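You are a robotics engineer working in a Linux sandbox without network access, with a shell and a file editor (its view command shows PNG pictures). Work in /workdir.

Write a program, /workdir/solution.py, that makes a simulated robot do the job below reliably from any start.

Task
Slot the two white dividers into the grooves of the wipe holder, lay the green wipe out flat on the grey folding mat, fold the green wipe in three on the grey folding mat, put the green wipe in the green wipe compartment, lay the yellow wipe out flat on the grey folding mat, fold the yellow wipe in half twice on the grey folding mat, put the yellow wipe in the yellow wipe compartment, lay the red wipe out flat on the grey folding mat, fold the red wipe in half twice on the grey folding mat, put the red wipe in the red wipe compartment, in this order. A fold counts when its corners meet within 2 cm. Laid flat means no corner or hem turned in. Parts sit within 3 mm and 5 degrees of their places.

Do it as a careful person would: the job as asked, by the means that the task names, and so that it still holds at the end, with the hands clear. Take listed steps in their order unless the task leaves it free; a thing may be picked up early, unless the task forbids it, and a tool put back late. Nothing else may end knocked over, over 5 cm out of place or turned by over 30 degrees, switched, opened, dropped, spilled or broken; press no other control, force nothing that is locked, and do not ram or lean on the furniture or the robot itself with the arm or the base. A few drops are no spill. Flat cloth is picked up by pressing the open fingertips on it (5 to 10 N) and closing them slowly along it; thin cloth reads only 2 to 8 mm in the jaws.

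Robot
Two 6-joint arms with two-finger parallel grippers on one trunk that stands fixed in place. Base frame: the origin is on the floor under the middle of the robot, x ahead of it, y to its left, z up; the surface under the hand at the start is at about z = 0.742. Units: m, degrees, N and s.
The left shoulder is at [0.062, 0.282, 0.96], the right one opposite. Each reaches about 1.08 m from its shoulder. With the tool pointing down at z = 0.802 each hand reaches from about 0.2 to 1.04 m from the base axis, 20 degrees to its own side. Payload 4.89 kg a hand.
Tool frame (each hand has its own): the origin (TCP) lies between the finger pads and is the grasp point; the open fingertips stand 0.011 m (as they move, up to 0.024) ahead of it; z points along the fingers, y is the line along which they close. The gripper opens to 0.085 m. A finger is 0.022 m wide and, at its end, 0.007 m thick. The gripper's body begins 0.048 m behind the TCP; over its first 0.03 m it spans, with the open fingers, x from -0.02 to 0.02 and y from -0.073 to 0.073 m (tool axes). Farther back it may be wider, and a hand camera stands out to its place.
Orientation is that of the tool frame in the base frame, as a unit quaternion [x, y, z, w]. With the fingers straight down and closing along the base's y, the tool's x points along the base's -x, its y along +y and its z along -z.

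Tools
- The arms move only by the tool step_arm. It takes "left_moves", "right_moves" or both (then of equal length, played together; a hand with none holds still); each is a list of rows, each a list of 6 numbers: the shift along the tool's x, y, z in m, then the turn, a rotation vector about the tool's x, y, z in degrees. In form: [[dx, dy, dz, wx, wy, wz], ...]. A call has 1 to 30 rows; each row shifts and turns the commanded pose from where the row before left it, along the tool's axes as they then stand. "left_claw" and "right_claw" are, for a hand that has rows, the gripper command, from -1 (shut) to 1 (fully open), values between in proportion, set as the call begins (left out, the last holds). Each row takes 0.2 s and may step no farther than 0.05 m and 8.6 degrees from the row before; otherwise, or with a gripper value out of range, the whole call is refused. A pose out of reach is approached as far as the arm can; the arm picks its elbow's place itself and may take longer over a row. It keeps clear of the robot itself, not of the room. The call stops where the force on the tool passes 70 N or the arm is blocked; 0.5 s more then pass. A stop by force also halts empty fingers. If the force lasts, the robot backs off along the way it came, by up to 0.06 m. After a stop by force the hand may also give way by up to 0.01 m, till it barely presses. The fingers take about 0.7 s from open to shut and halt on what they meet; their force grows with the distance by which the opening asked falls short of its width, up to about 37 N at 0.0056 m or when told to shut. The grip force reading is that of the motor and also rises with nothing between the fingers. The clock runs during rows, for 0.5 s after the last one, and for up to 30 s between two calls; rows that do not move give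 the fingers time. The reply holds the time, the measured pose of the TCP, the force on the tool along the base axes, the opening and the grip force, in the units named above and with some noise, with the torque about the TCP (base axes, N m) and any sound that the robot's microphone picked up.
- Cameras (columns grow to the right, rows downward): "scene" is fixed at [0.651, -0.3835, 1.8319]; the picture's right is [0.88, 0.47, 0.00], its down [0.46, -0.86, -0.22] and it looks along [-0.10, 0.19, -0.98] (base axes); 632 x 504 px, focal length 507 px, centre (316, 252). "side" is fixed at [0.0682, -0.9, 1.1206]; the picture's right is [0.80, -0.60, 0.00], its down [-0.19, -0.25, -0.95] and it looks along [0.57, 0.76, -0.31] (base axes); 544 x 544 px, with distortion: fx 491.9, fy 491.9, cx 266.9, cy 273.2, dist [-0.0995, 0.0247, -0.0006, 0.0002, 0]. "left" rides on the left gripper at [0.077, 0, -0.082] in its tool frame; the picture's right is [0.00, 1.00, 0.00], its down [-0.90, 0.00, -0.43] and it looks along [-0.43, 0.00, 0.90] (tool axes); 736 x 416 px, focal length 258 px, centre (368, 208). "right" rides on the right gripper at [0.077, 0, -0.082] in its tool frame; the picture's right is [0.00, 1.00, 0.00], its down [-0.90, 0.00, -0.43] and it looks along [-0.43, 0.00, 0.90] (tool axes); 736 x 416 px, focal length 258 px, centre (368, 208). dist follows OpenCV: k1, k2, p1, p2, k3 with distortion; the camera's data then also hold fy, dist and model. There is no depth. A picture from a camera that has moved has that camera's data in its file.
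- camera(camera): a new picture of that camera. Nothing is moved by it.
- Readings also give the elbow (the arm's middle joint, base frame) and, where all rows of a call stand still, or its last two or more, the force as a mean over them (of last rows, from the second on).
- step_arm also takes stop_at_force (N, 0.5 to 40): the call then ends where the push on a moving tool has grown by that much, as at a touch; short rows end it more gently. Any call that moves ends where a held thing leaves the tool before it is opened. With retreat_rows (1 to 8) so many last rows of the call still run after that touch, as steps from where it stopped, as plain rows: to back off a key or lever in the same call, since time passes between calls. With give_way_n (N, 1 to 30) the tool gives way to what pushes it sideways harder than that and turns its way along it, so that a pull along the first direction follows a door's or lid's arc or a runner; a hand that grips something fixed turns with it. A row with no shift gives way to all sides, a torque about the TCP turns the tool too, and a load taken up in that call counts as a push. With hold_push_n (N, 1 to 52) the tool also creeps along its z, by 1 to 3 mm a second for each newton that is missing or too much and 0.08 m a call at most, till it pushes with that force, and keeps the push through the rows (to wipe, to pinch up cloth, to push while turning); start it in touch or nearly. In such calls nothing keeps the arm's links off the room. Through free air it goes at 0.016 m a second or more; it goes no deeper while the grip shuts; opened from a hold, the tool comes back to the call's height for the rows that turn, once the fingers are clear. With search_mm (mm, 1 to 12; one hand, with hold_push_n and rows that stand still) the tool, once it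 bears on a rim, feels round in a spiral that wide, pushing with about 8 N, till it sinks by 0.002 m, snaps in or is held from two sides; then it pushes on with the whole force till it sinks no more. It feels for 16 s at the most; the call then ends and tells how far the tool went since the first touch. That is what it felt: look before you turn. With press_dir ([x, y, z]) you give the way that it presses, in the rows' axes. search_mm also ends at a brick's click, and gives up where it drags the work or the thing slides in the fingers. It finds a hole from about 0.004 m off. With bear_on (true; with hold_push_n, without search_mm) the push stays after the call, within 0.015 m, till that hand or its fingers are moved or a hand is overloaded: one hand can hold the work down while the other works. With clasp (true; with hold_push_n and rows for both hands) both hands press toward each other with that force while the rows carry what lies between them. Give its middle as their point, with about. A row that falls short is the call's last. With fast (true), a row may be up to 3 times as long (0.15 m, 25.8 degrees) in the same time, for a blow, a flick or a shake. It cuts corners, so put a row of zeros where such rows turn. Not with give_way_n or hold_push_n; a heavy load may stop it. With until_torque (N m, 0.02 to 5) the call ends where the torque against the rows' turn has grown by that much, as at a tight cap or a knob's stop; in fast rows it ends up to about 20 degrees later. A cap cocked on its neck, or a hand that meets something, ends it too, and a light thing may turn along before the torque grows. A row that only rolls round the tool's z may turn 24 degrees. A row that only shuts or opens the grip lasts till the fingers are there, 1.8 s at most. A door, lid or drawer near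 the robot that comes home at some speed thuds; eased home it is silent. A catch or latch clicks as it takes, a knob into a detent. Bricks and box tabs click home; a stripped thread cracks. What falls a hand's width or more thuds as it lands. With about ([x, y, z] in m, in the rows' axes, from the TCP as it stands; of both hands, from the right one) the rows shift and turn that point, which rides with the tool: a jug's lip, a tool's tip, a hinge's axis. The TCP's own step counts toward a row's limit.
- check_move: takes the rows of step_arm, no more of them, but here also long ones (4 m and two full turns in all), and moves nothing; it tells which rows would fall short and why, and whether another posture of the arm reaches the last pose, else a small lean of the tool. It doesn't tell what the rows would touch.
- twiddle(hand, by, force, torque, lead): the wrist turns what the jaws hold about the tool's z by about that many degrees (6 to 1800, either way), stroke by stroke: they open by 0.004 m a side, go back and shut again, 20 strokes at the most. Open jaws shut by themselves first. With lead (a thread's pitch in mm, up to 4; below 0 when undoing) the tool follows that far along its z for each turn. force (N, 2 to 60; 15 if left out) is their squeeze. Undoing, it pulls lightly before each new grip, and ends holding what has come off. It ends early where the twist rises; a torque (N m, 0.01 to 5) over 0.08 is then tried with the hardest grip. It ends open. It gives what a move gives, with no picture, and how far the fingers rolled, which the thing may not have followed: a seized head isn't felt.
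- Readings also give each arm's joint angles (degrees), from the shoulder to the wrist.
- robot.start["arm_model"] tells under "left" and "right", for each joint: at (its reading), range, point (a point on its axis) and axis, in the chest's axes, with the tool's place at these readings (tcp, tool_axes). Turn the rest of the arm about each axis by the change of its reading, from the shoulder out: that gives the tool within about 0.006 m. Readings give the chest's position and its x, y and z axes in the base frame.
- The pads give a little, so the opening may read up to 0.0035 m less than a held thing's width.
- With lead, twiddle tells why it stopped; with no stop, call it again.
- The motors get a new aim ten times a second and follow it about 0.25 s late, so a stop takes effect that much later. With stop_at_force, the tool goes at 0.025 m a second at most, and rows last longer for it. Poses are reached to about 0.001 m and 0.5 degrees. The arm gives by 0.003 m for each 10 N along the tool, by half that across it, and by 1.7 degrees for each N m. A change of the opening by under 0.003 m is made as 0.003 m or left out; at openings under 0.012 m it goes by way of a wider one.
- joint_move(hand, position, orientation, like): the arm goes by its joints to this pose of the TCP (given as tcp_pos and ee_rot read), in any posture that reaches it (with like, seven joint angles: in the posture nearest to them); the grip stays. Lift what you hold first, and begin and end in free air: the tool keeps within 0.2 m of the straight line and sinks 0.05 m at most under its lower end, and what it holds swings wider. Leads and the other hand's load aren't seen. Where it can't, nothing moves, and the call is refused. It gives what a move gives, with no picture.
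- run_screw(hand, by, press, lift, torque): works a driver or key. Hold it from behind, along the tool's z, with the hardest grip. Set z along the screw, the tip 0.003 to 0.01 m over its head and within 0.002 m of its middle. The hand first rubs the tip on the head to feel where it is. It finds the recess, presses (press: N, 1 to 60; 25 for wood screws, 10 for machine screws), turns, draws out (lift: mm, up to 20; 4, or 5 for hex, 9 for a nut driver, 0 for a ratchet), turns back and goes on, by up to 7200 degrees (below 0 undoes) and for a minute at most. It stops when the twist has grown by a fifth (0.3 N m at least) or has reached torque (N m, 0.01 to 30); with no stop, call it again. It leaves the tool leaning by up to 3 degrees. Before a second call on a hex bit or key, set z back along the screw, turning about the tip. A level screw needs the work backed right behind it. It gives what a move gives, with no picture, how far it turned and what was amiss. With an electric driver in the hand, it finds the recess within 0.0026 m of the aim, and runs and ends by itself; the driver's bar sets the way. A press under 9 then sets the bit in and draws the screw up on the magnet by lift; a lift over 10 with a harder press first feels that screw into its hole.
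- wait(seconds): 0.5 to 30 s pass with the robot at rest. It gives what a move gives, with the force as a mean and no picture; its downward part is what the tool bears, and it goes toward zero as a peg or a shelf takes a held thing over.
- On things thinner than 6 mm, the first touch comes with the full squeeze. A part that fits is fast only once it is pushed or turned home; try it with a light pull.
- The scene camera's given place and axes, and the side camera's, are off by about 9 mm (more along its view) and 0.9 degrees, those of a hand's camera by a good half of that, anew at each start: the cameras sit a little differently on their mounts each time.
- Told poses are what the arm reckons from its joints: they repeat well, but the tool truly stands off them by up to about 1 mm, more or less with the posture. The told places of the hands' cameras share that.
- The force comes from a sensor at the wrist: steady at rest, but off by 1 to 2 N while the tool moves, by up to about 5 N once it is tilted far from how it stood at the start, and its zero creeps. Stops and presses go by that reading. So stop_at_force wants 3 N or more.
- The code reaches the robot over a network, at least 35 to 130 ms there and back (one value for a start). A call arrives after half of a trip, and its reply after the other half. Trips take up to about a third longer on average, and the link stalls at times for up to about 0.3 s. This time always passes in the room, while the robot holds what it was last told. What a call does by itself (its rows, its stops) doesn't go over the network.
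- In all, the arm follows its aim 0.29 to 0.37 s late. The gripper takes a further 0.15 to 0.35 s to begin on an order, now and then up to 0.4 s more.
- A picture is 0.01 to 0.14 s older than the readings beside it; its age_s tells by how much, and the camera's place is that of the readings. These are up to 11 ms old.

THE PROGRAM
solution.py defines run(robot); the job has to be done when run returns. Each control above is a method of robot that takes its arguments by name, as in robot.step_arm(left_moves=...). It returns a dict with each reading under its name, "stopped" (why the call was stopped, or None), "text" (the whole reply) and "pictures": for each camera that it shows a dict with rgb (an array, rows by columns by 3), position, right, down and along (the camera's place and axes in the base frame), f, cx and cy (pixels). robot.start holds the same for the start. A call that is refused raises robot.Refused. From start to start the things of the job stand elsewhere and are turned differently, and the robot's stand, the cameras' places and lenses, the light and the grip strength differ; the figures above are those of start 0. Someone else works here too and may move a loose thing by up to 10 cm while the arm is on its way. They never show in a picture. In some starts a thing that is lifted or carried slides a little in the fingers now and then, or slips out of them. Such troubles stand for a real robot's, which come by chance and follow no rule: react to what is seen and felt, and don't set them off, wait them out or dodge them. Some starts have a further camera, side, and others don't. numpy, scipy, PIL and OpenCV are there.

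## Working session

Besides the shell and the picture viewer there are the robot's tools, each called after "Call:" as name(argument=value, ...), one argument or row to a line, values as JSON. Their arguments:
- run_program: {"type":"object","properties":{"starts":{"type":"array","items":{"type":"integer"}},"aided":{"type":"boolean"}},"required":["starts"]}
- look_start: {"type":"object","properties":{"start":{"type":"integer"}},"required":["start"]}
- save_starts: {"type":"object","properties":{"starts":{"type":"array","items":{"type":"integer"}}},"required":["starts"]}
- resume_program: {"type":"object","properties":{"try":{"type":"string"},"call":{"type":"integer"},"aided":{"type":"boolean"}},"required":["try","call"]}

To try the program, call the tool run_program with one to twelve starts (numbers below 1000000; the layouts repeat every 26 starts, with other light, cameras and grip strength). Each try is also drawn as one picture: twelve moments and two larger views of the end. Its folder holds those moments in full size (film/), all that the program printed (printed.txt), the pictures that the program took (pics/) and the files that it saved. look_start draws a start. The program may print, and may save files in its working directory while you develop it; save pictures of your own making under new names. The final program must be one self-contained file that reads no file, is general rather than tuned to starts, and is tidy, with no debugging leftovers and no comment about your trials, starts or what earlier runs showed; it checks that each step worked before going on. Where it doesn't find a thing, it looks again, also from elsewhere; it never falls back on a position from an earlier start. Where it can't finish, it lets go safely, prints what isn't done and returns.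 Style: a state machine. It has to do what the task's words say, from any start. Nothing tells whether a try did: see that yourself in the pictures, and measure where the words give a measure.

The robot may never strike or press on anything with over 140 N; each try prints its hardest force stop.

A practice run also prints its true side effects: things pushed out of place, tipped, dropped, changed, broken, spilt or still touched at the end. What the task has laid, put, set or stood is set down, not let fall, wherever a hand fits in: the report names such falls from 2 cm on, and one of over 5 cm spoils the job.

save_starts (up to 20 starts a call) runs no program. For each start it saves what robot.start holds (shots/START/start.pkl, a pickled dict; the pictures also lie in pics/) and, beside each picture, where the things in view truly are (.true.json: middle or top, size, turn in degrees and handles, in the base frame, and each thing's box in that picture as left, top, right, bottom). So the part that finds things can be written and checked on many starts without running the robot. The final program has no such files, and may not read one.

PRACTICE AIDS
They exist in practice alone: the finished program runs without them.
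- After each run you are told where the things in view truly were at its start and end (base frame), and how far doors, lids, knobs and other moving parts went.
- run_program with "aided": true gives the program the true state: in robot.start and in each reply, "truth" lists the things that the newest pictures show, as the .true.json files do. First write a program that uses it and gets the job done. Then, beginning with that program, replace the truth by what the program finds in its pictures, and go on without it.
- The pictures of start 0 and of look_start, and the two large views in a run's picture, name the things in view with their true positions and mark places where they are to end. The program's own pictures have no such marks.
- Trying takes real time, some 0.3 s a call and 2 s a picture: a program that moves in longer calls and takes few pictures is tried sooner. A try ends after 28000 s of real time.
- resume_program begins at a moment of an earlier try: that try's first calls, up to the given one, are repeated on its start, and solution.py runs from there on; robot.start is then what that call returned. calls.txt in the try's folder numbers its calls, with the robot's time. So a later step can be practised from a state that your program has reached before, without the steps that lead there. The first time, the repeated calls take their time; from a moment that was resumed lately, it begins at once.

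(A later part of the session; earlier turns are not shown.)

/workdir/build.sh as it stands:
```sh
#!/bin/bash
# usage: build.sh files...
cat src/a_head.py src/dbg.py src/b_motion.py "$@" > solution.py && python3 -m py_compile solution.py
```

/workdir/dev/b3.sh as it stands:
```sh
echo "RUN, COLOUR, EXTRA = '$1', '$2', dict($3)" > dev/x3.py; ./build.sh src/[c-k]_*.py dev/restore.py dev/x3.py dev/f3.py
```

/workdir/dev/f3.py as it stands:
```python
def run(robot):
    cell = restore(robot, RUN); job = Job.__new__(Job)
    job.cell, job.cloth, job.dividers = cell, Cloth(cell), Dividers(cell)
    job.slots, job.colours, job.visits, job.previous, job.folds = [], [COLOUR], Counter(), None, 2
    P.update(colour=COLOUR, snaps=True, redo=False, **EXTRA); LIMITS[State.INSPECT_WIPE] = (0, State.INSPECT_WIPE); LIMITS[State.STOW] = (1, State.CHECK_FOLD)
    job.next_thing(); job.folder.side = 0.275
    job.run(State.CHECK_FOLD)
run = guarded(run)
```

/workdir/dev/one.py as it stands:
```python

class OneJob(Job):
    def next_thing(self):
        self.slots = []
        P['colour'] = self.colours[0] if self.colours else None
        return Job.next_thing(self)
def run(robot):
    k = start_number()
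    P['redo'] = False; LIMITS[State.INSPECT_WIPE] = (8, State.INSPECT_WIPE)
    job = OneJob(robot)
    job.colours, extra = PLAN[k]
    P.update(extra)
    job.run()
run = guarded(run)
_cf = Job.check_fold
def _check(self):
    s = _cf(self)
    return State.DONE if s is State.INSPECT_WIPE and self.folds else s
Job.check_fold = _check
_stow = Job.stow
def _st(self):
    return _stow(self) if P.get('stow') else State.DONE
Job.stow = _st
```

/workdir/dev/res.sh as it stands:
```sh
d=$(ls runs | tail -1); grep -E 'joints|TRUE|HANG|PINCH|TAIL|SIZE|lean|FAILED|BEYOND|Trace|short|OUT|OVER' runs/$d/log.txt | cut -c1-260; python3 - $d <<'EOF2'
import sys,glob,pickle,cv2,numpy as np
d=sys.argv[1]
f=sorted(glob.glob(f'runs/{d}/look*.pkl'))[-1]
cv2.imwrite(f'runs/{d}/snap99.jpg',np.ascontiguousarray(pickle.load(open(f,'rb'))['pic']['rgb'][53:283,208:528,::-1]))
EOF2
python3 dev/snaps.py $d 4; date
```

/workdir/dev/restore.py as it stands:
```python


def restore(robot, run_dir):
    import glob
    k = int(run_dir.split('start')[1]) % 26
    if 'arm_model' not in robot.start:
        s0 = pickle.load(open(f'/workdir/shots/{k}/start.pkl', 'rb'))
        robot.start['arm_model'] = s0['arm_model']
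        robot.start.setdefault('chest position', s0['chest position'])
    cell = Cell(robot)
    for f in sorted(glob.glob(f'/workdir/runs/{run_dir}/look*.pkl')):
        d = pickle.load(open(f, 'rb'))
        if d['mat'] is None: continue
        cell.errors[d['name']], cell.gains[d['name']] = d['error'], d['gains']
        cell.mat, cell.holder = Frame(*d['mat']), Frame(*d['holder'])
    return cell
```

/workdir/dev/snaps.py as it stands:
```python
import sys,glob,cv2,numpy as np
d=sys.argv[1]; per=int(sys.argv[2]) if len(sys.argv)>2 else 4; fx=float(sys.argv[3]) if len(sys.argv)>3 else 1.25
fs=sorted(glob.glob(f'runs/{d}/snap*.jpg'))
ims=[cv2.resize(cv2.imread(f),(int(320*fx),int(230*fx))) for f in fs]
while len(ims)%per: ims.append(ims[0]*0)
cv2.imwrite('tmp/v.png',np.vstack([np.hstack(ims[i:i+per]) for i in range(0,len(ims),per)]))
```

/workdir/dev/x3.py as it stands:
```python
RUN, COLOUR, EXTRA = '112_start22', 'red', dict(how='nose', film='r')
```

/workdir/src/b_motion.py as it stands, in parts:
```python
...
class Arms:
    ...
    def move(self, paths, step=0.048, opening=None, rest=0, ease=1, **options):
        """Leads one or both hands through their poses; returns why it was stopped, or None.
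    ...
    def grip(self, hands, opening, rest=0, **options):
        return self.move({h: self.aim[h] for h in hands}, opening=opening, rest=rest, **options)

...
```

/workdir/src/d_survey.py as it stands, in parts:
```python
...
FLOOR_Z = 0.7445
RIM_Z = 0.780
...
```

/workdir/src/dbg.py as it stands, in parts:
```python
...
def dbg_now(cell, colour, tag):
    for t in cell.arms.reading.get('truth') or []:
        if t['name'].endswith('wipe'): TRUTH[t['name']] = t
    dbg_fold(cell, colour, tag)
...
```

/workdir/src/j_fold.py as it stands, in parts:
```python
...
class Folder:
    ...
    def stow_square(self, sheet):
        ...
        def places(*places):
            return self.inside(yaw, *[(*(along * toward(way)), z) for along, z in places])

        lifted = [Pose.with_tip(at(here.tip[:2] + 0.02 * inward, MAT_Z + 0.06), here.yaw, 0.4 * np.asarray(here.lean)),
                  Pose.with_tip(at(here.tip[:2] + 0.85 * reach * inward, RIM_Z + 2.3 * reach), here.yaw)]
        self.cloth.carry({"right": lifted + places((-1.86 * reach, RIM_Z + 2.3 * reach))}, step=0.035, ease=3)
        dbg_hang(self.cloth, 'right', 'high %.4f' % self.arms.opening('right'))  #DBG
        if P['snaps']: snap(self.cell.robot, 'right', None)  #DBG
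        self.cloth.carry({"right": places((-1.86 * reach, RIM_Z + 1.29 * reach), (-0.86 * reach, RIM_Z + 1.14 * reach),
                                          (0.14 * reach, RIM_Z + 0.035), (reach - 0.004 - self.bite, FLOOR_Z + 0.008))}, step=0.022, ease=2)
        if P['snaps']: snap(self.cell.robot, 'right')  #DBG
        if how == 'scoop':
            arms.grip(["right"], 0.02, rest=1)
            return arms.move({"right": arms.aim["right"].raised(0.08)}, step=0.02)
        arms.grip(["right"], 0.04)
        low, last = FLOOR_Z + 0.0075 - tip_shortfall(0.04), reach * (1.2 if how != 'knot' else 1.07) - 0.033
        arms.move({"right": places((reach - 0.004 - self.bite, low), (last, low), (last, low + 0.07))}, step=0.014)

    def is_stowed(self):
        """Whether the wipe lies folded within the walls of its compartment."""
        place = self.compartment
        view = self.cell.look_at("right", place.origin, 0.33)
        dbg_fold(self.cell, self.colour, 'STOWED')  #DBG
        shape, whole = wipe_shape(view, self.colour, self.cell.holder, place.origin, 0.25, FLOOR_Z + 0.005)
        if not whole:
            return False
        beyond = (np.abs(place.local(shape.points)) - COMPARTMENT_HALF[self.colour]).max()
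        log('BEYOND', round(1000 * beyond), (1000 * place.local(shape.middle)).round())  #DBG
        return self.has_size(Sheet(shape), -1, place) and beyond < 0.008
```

View /workdir/tmp/v.png

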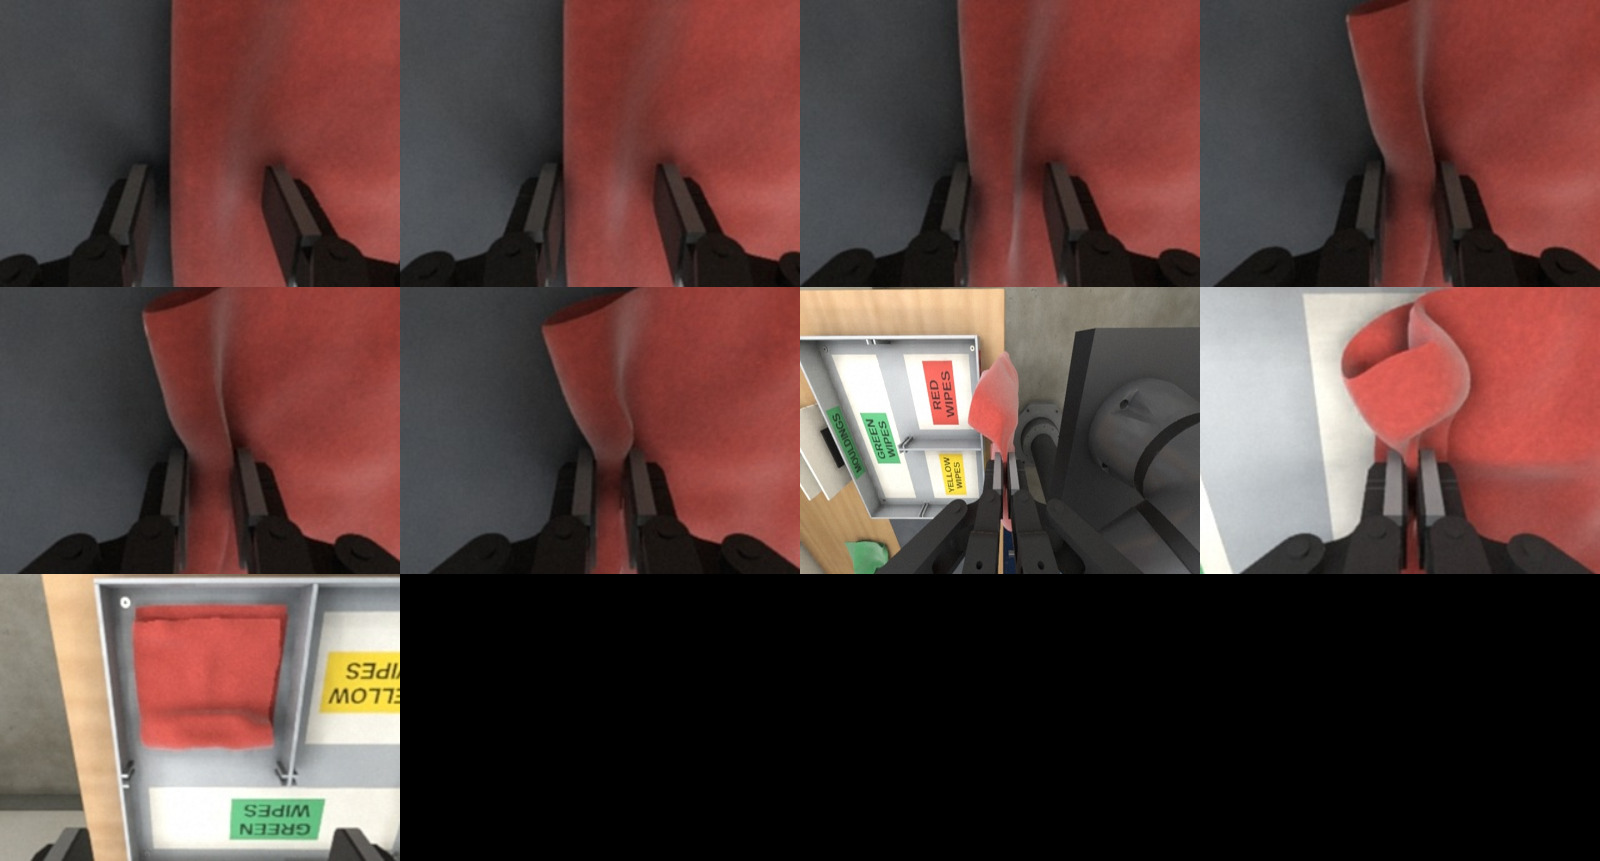

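```bash
cd /workdir && bash dev/b3.sh 112_start22 red "how='nose', film='r', sbite=0.023"
```

```text
(no output)
```

Call:
resume_program(
  try="112_start22",
  call=100,
  aided=true,
)

```text
start 22: the program ran to its end; ended at 196 s after 24 calls; force stops 0; side effects: none; picture: runs/116_start22/film.png
truly, at the start (base frame, m): white divider middle [0.701, -0.365, 0.78], turned -90.0 degrees; white divider middle [0.745, -0.365, 0.78], turned -90.0 degrees; green wipe middle [0.773, 0.044, 0.754], its own corners [[0.785, 0.085, 0.741], [0.719, 0.136, 0.751], [0.746, -0.054, 0.741], [0.843, -0.058, 0.743]], 34% lying open; grey folding mat top [0.488, -0.005, 0.741], turned -90.0 degrees; green wipe compartment top [0.594, -0.373, 0.744], turned -90.0 degrees; yellow wipe middle [0.43, 0.308, 0.756], its own corners [[0.41, 0.272, 0.741], [0.478, 0.209, 0.756], [0.455, 0.411, 0.741], [0.35, 0.363, 0.742]], 28% lying open; yellow wipe compartment top [0.432, -0.287, 0.744], turned -90.0 degrees; red wipe middle [0.723, 0.383, 0.755], its own corners [[0.694, 0.367, 0.741], [0.645, 0.306, 0.748], [0.828, 0.4, 0.741], [0.799, 0.49, 0.742]], 35% lying open; red wipe compartment top [0.432, -0.459, 0.744], turned -90.0 degrees
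truly, at the end (base frame, m): white divider middle [0.701, -0.365, 0.78], turned -90.0 degrees; white divider middle [0.745, -0.365, 0.78], turned -90.0 degrees; green wipe middle [0.773, 0.044, 0.754], its own corners [[0.785, 0.085, 0.741], [0.719, 0.136, 0.751], [0.746, -0.054, 0.741], [0.843, -0.058, 0.743]], 34% lying open; grey folding mat top [0.488, -0.005, 0.741], turned -90.0 degrees; green wipe compartment top [0.594, -0.373, 0.744], turned -90.0 degrees; yellow wipe middle [0.43, 0.308, 0.756], its own corners [[0.41, 0.272, 0.741], [0.478, 0.209, 0.755], [0.455, 0.411, 0.741], [0.35, 0.363, 0.742]], 28% lying open; yellow wipe compartment top [0.432, -0.287, 0.744], turned -90.0 degrees; red wipe middle [0.432, -0.46, 0.748], its own corners [[0.361, -0.408, 0.749], [0.366, -0.389, 0.748], [0.371, -0.382, 0.745], [0.358, -0.42, 0.755]], 28% lying open; red wipe compartment top [0.432, -0.459, 0.744], turned -90.0 degrees
Done.
```

```bash
cd /workdir && bash dev/res.sh | tail -n +4 | head -40; grep STAGE runs/11[56]_start22/log.txt
```

```text
[   31] PINCH [('r', 4, 0, 0.0092)]
[   31] TRUE pinched r 0.25 62,-49,9 65,-54,4 64,-54,1 63,-48,16 max2d 6 3d 16
[   62] HANG high 0.0040 -9,46,-128 3,60,-128 15,66,-124 -34,21,-124
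[   91] TRUE STOWED r 0.28 -127,-404,8 -122,-385,7 -117,-378,4 -130,-416,14 max2d 40 3d 41
[   91] BEYOND 2 [-1. -3.]
[   91] SIZE -1 [[-1.0, 4.0], [28.0, 2.0]] miss [12. 11.  2.  5.] dent [3. 1. 1. 1.]
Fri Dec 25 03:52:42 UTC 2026
runs/115_start22/log.txt:[   12] STAGE r o44 F19 T-0.08
runs/115_start22/log.txt:[   18] STAGE r o36 F15 T-0.09
runs/115_start22/log.txt:[   25] STAGE r o27 F17 T-0.07
runs/115_start22/log.txt:[   31] STAGE r o21 F16 T0.00
runs/115_start22/log.txt:[   38] STAGE r o16 F15 T-0.14
runs/116_start22/log.txt:[   11] STAGE r o30 F20 T-0.08
runs/116_start22/log.txt:[   17] STAGE r o22 F15 T0.08
runs/116_start22/log.txt:[   22] STAGE r o14 F16 T0.18
```

View /workdir/tmp/v.png

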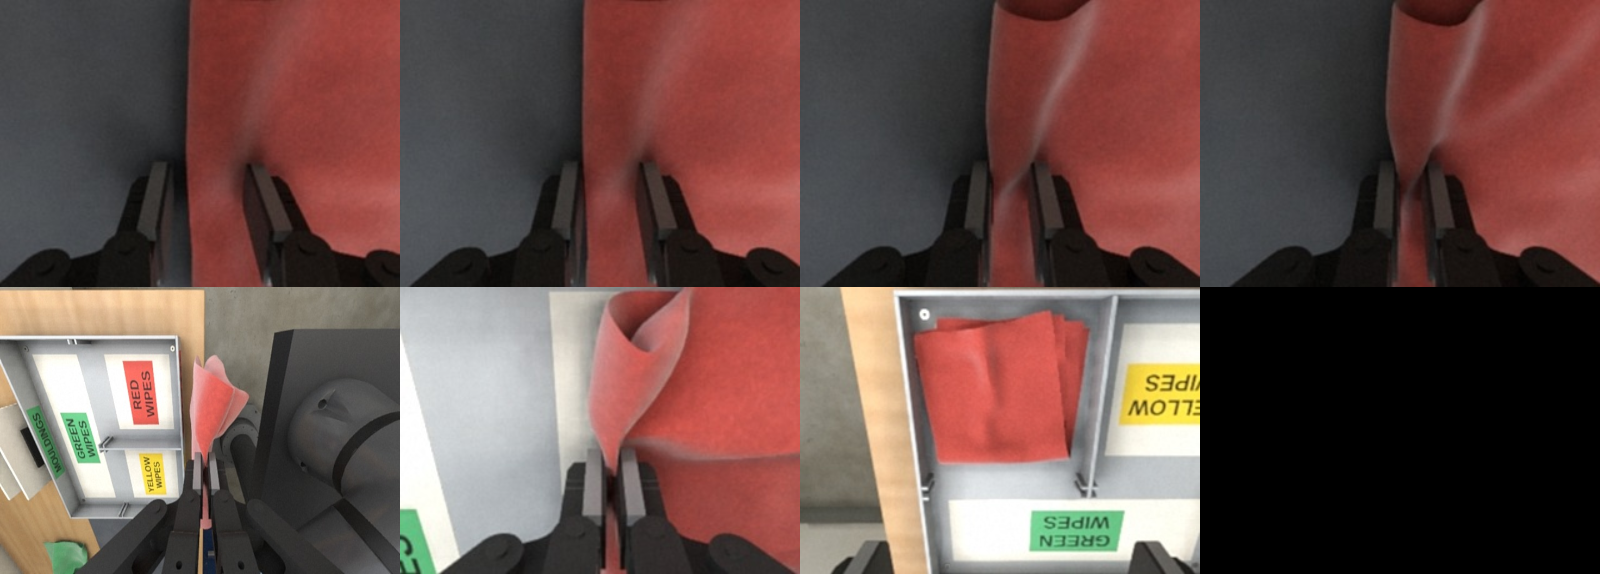

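```bash
cd /workdir && python3 - <<'EOF'
p='src/j_fold.py'; s=open(p).read()
s=s.replace("(0.14 * reach, RIM_Z + 0.035), (reach - 0.004 - self.bite, FLOOR_Z + 0.008))","(0.047 - self.bite, RIM_Z + 0.035), (reach - 0.004 - self.bite, FLOOR_Z + 0.008))")
open(p,'w').write(s)
EOF
bash dev/b3.sh 112_start22 red "how='nose', film='r', sbite=0.058"
```

```text
(no output)
```

Call:
resume_program(
  try="112_start22",
  call=100,
  aided=true,
)

```text
start 22: the program ran to its end; ended at 203 s after 32 calls; force stops 0; side effects: none; picture: runs/117_start22/film.png
truly, at the start (base frame, m): white divider middle [0.701, -0.365, 0.78], turned -90.0 degrees; white divider middle [0.745, -0.365, 0.78], turned -90.0 degrees; green wipe middle [0.773, 0.044, 0.754], its own corners [[0.785, 0.085, 0.741], [0.719, 0.136, 0.751], [0.746, -0.054, 0.741], [0.843, -0.058, 0.743]], 34% lying open; grey folding mat top [0.488, -0.005, 0.741], turned -90.0 degrees; green wipe compartment top [0.594, -0.373, 0.744], turned -90.0 degrees; yellow wipe middle [0.43, 0.308, 0.756], its own corners [[0.41, 0.272, 0.741], [0.478, 0.209, 0.756], [0.455, 0.411, 0.741], [0.35, 0.363, 0.742]], 28% lying open; yellow wipe compartment top [0.432, -0.287, 0.744], turned -90.0 degrees; red wipe middle [0.723, 0.383, 0.755], its own corners [[0.694, 0.367, 0.741], [0.645, 0.306, 0.748], [0.828, 0.4, 0.741], [0.799, 0.49, 0.742]], 35% lying open; red wipe compartment top [0.432, -0.459, 0.744], turned -90.0 degrees
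truly, at the end (base frame, m): white divider middle [0.701, -0.365, 0.78], turned -90.0 degrees; white divider middle [0.745, -0.365, 0.78], turned -90.0 degrees; green wipe middle [0.773, 0.044, 0.754], its own corners [[0.785, 0.085, 0.741], [0.719, 0.136, 0.751], [0.746, -0.054, 0.741], [0.843, -0.058, 0.743]], 34% lying open; grey folding mat top [0.488, -0.005, 0.741], turned -90.0 degrees; green wipe compartment top [0.594, -0.373, 0.744], turned -90.0 degrees; yellow wipe middle [0.43, 0.308, 0.756], its own corners [[0.41, 0.272, 0.741], [0.478, 0.209, 0.755], [0.455, 0.411, 0.741], [0.35, 0.363, 0.742]], 28% lying open; yellow wipe compartment top [0.432, -0.287, 0.744], turned -90.0 degrees; red wipe middle [0.453, -0.463, 0.751], its own corners [[0.383, -0.411, 0.752], [0.381, -0.405, 0.748], [0.38, -0.405, 0.745], [0.379, -0.418, 0.756]], 24% lying open; red wipe compartment top [0.432, -0.459, 0.744], turned -90.0 degrees
Done.
```

```bash
cd /workdir && bash dev/res.sh | tail -n +4 | head -40; grep -h STAGE runs/117_start22/log.txt
```

```text
[   58] PINCH [('r', 4, 0, 0.0107)]
[   58] TRUE pinched r 0.21 64,-49,8 67,-54,4 64,-54,1 67,-47,15 max2d 8 3d 16
[   91] HANG high 0.0053 -13,50,-93 -4,58,-99 -0,58,-104 -30,55,-84
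[  134] TRUE STOWED r 0.24 -105,-407,11 -107,-401,7 -108,-401,4 -109,-414,15 max2d 13 3d 17
[  134] BEYOND 12 [21. -6.]
[  134] SIZE -1 [[-15.0, -10.0], [3.0, -0.0]] miss [ 1.  5. -3. -0.] dent [1. 1. 3. 1.]
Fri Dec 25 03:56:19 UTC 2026
[    9] STAGE r o65 F14 T-0.01
[   13] STAGE r o58 F16 T-0.02
[   18] STAGE r o48 F16 T-0.11
[   24] STAGE r o40 F14 T-0.12
[   29] STAGE r o32 F15 T-0.05
[   35] STAGE r o23 F15 T-0.04
[   42] STAGE r o16 F16 T-0.06
```

View /workdir/tmp/v.png

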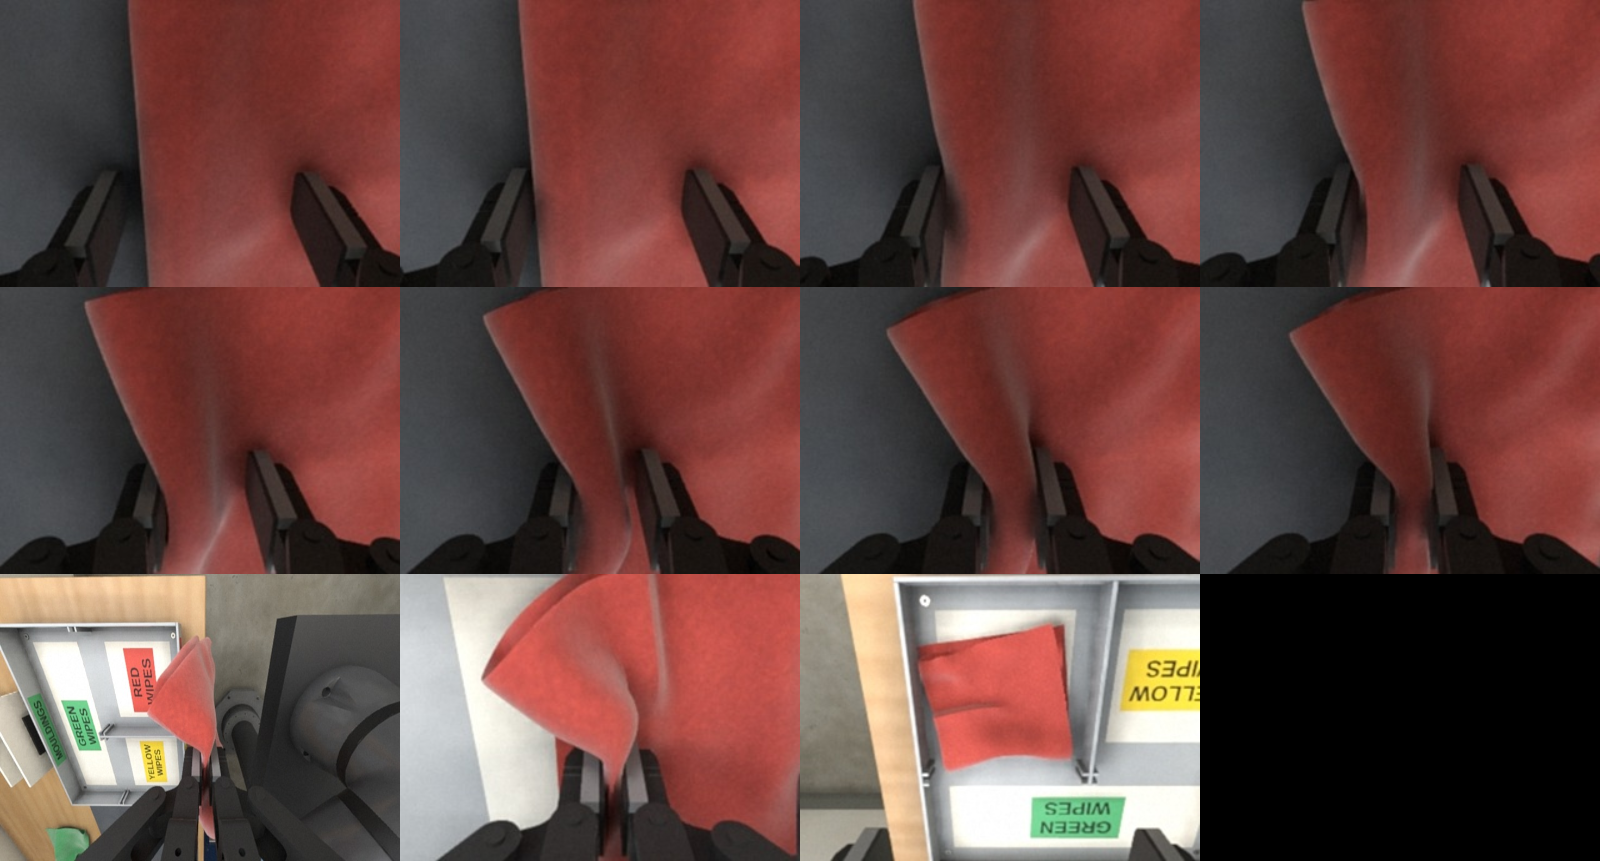

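```bash
cd /workdir && python3 - <<'EOF'
p='src/j_fold.py'; s=open(p).read()
old=s[s.index('        arms.grip(["right"], 0.04)\n        low, last'):s.index('    def is_stowed(self):')]
s=s.replace(old,'''        dbg_now(self.cell, self.colour, 'laid')  #DBG
        arms.grip(["right"], 0.03)
        arms.move({"right": places((reach + 0.002 - self.bite, FLOOR_Z + 0.016), (0.056, FLOOR_Z + 0.024), (0.056, FLOOR_Z + 0.08))}, step=0.014)

''')
s=s.replace("(reach - 0.004 - self.bite, FLOOR_Z + 0.008))","(reach - self.bite, FLOOR_Z + 0.008))")
open(p,'w').write(s)
EOF
cat > dev/plan.py <<'EOF'
PLAN = {k: (['red'], dict(stow=True, how='nose', sbite=b)) for k, b in zip((41, 48, 9, 35, 27, 23, 5, 24, 49, 40, 8, 19), (0.04, 0.05, 0.06) * 4)}
EOF
sed -i "s/LIMITS\[State.INSPECT_WIPE\] = (8, State.INSPECT_WIPE)/LIMITS[State.INSPECT_WIPE] = (7, State.INSPECT_WIPE); LIMITS[State.STOW] = (1, State.CHECK_FOLD); LIMITS[State.FOLD] = (3, State.CHECK_FOLD)/" dev/one.py
./build.sh src/[c-k]_*.py dev/plan.py dev/one.py; cat dev/folds.py | head -30
```

```text
"""fold / stow lines: python3 dev/folds.py RUN colourletter starts..."""
import sys,re,os
run,c=sys.argv[1:3]
pat=os.environ.get('PAT',r'turned |dragged|look[12] |STOWED|OUT|BEYOND|FAILED|HANG|PINCH|lean|pinched|STEP')
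for k in sys.argv[3:]:
    print('==',k); col=None; st=None; last=None
    for l in open(f'runs/{run}_start{k}/log.txt'):
        l=re.sub(r'^\[ *\d+\] +','',l.rstrip())
        m=re.search(r"STATE (\w+) \['(.)",l)
        if m:
            st,col=m.groups()
            if col in c and st=='FOLD' and last and 'look0' in last: print(last); last=None
            continue
        if col is None or col not in c: continue
        l=re.sub(r'\.0\b|\.(?=[ \]])','',l); l=re.sub(r' +',' ',l).replace("'",'').replace(', ',',').replace('[ ','[').replace('TRUE ','')
        if l.startswith('look0'): last=l
        elif st in('STOW','FOLD','CHECK_FOLD','CHECK_STOWED') and re.match(pat,l):
            print(' '+l, end='\n' if not re.match('PINCH|lean|BEYOND|look[12]',l) else '')
```

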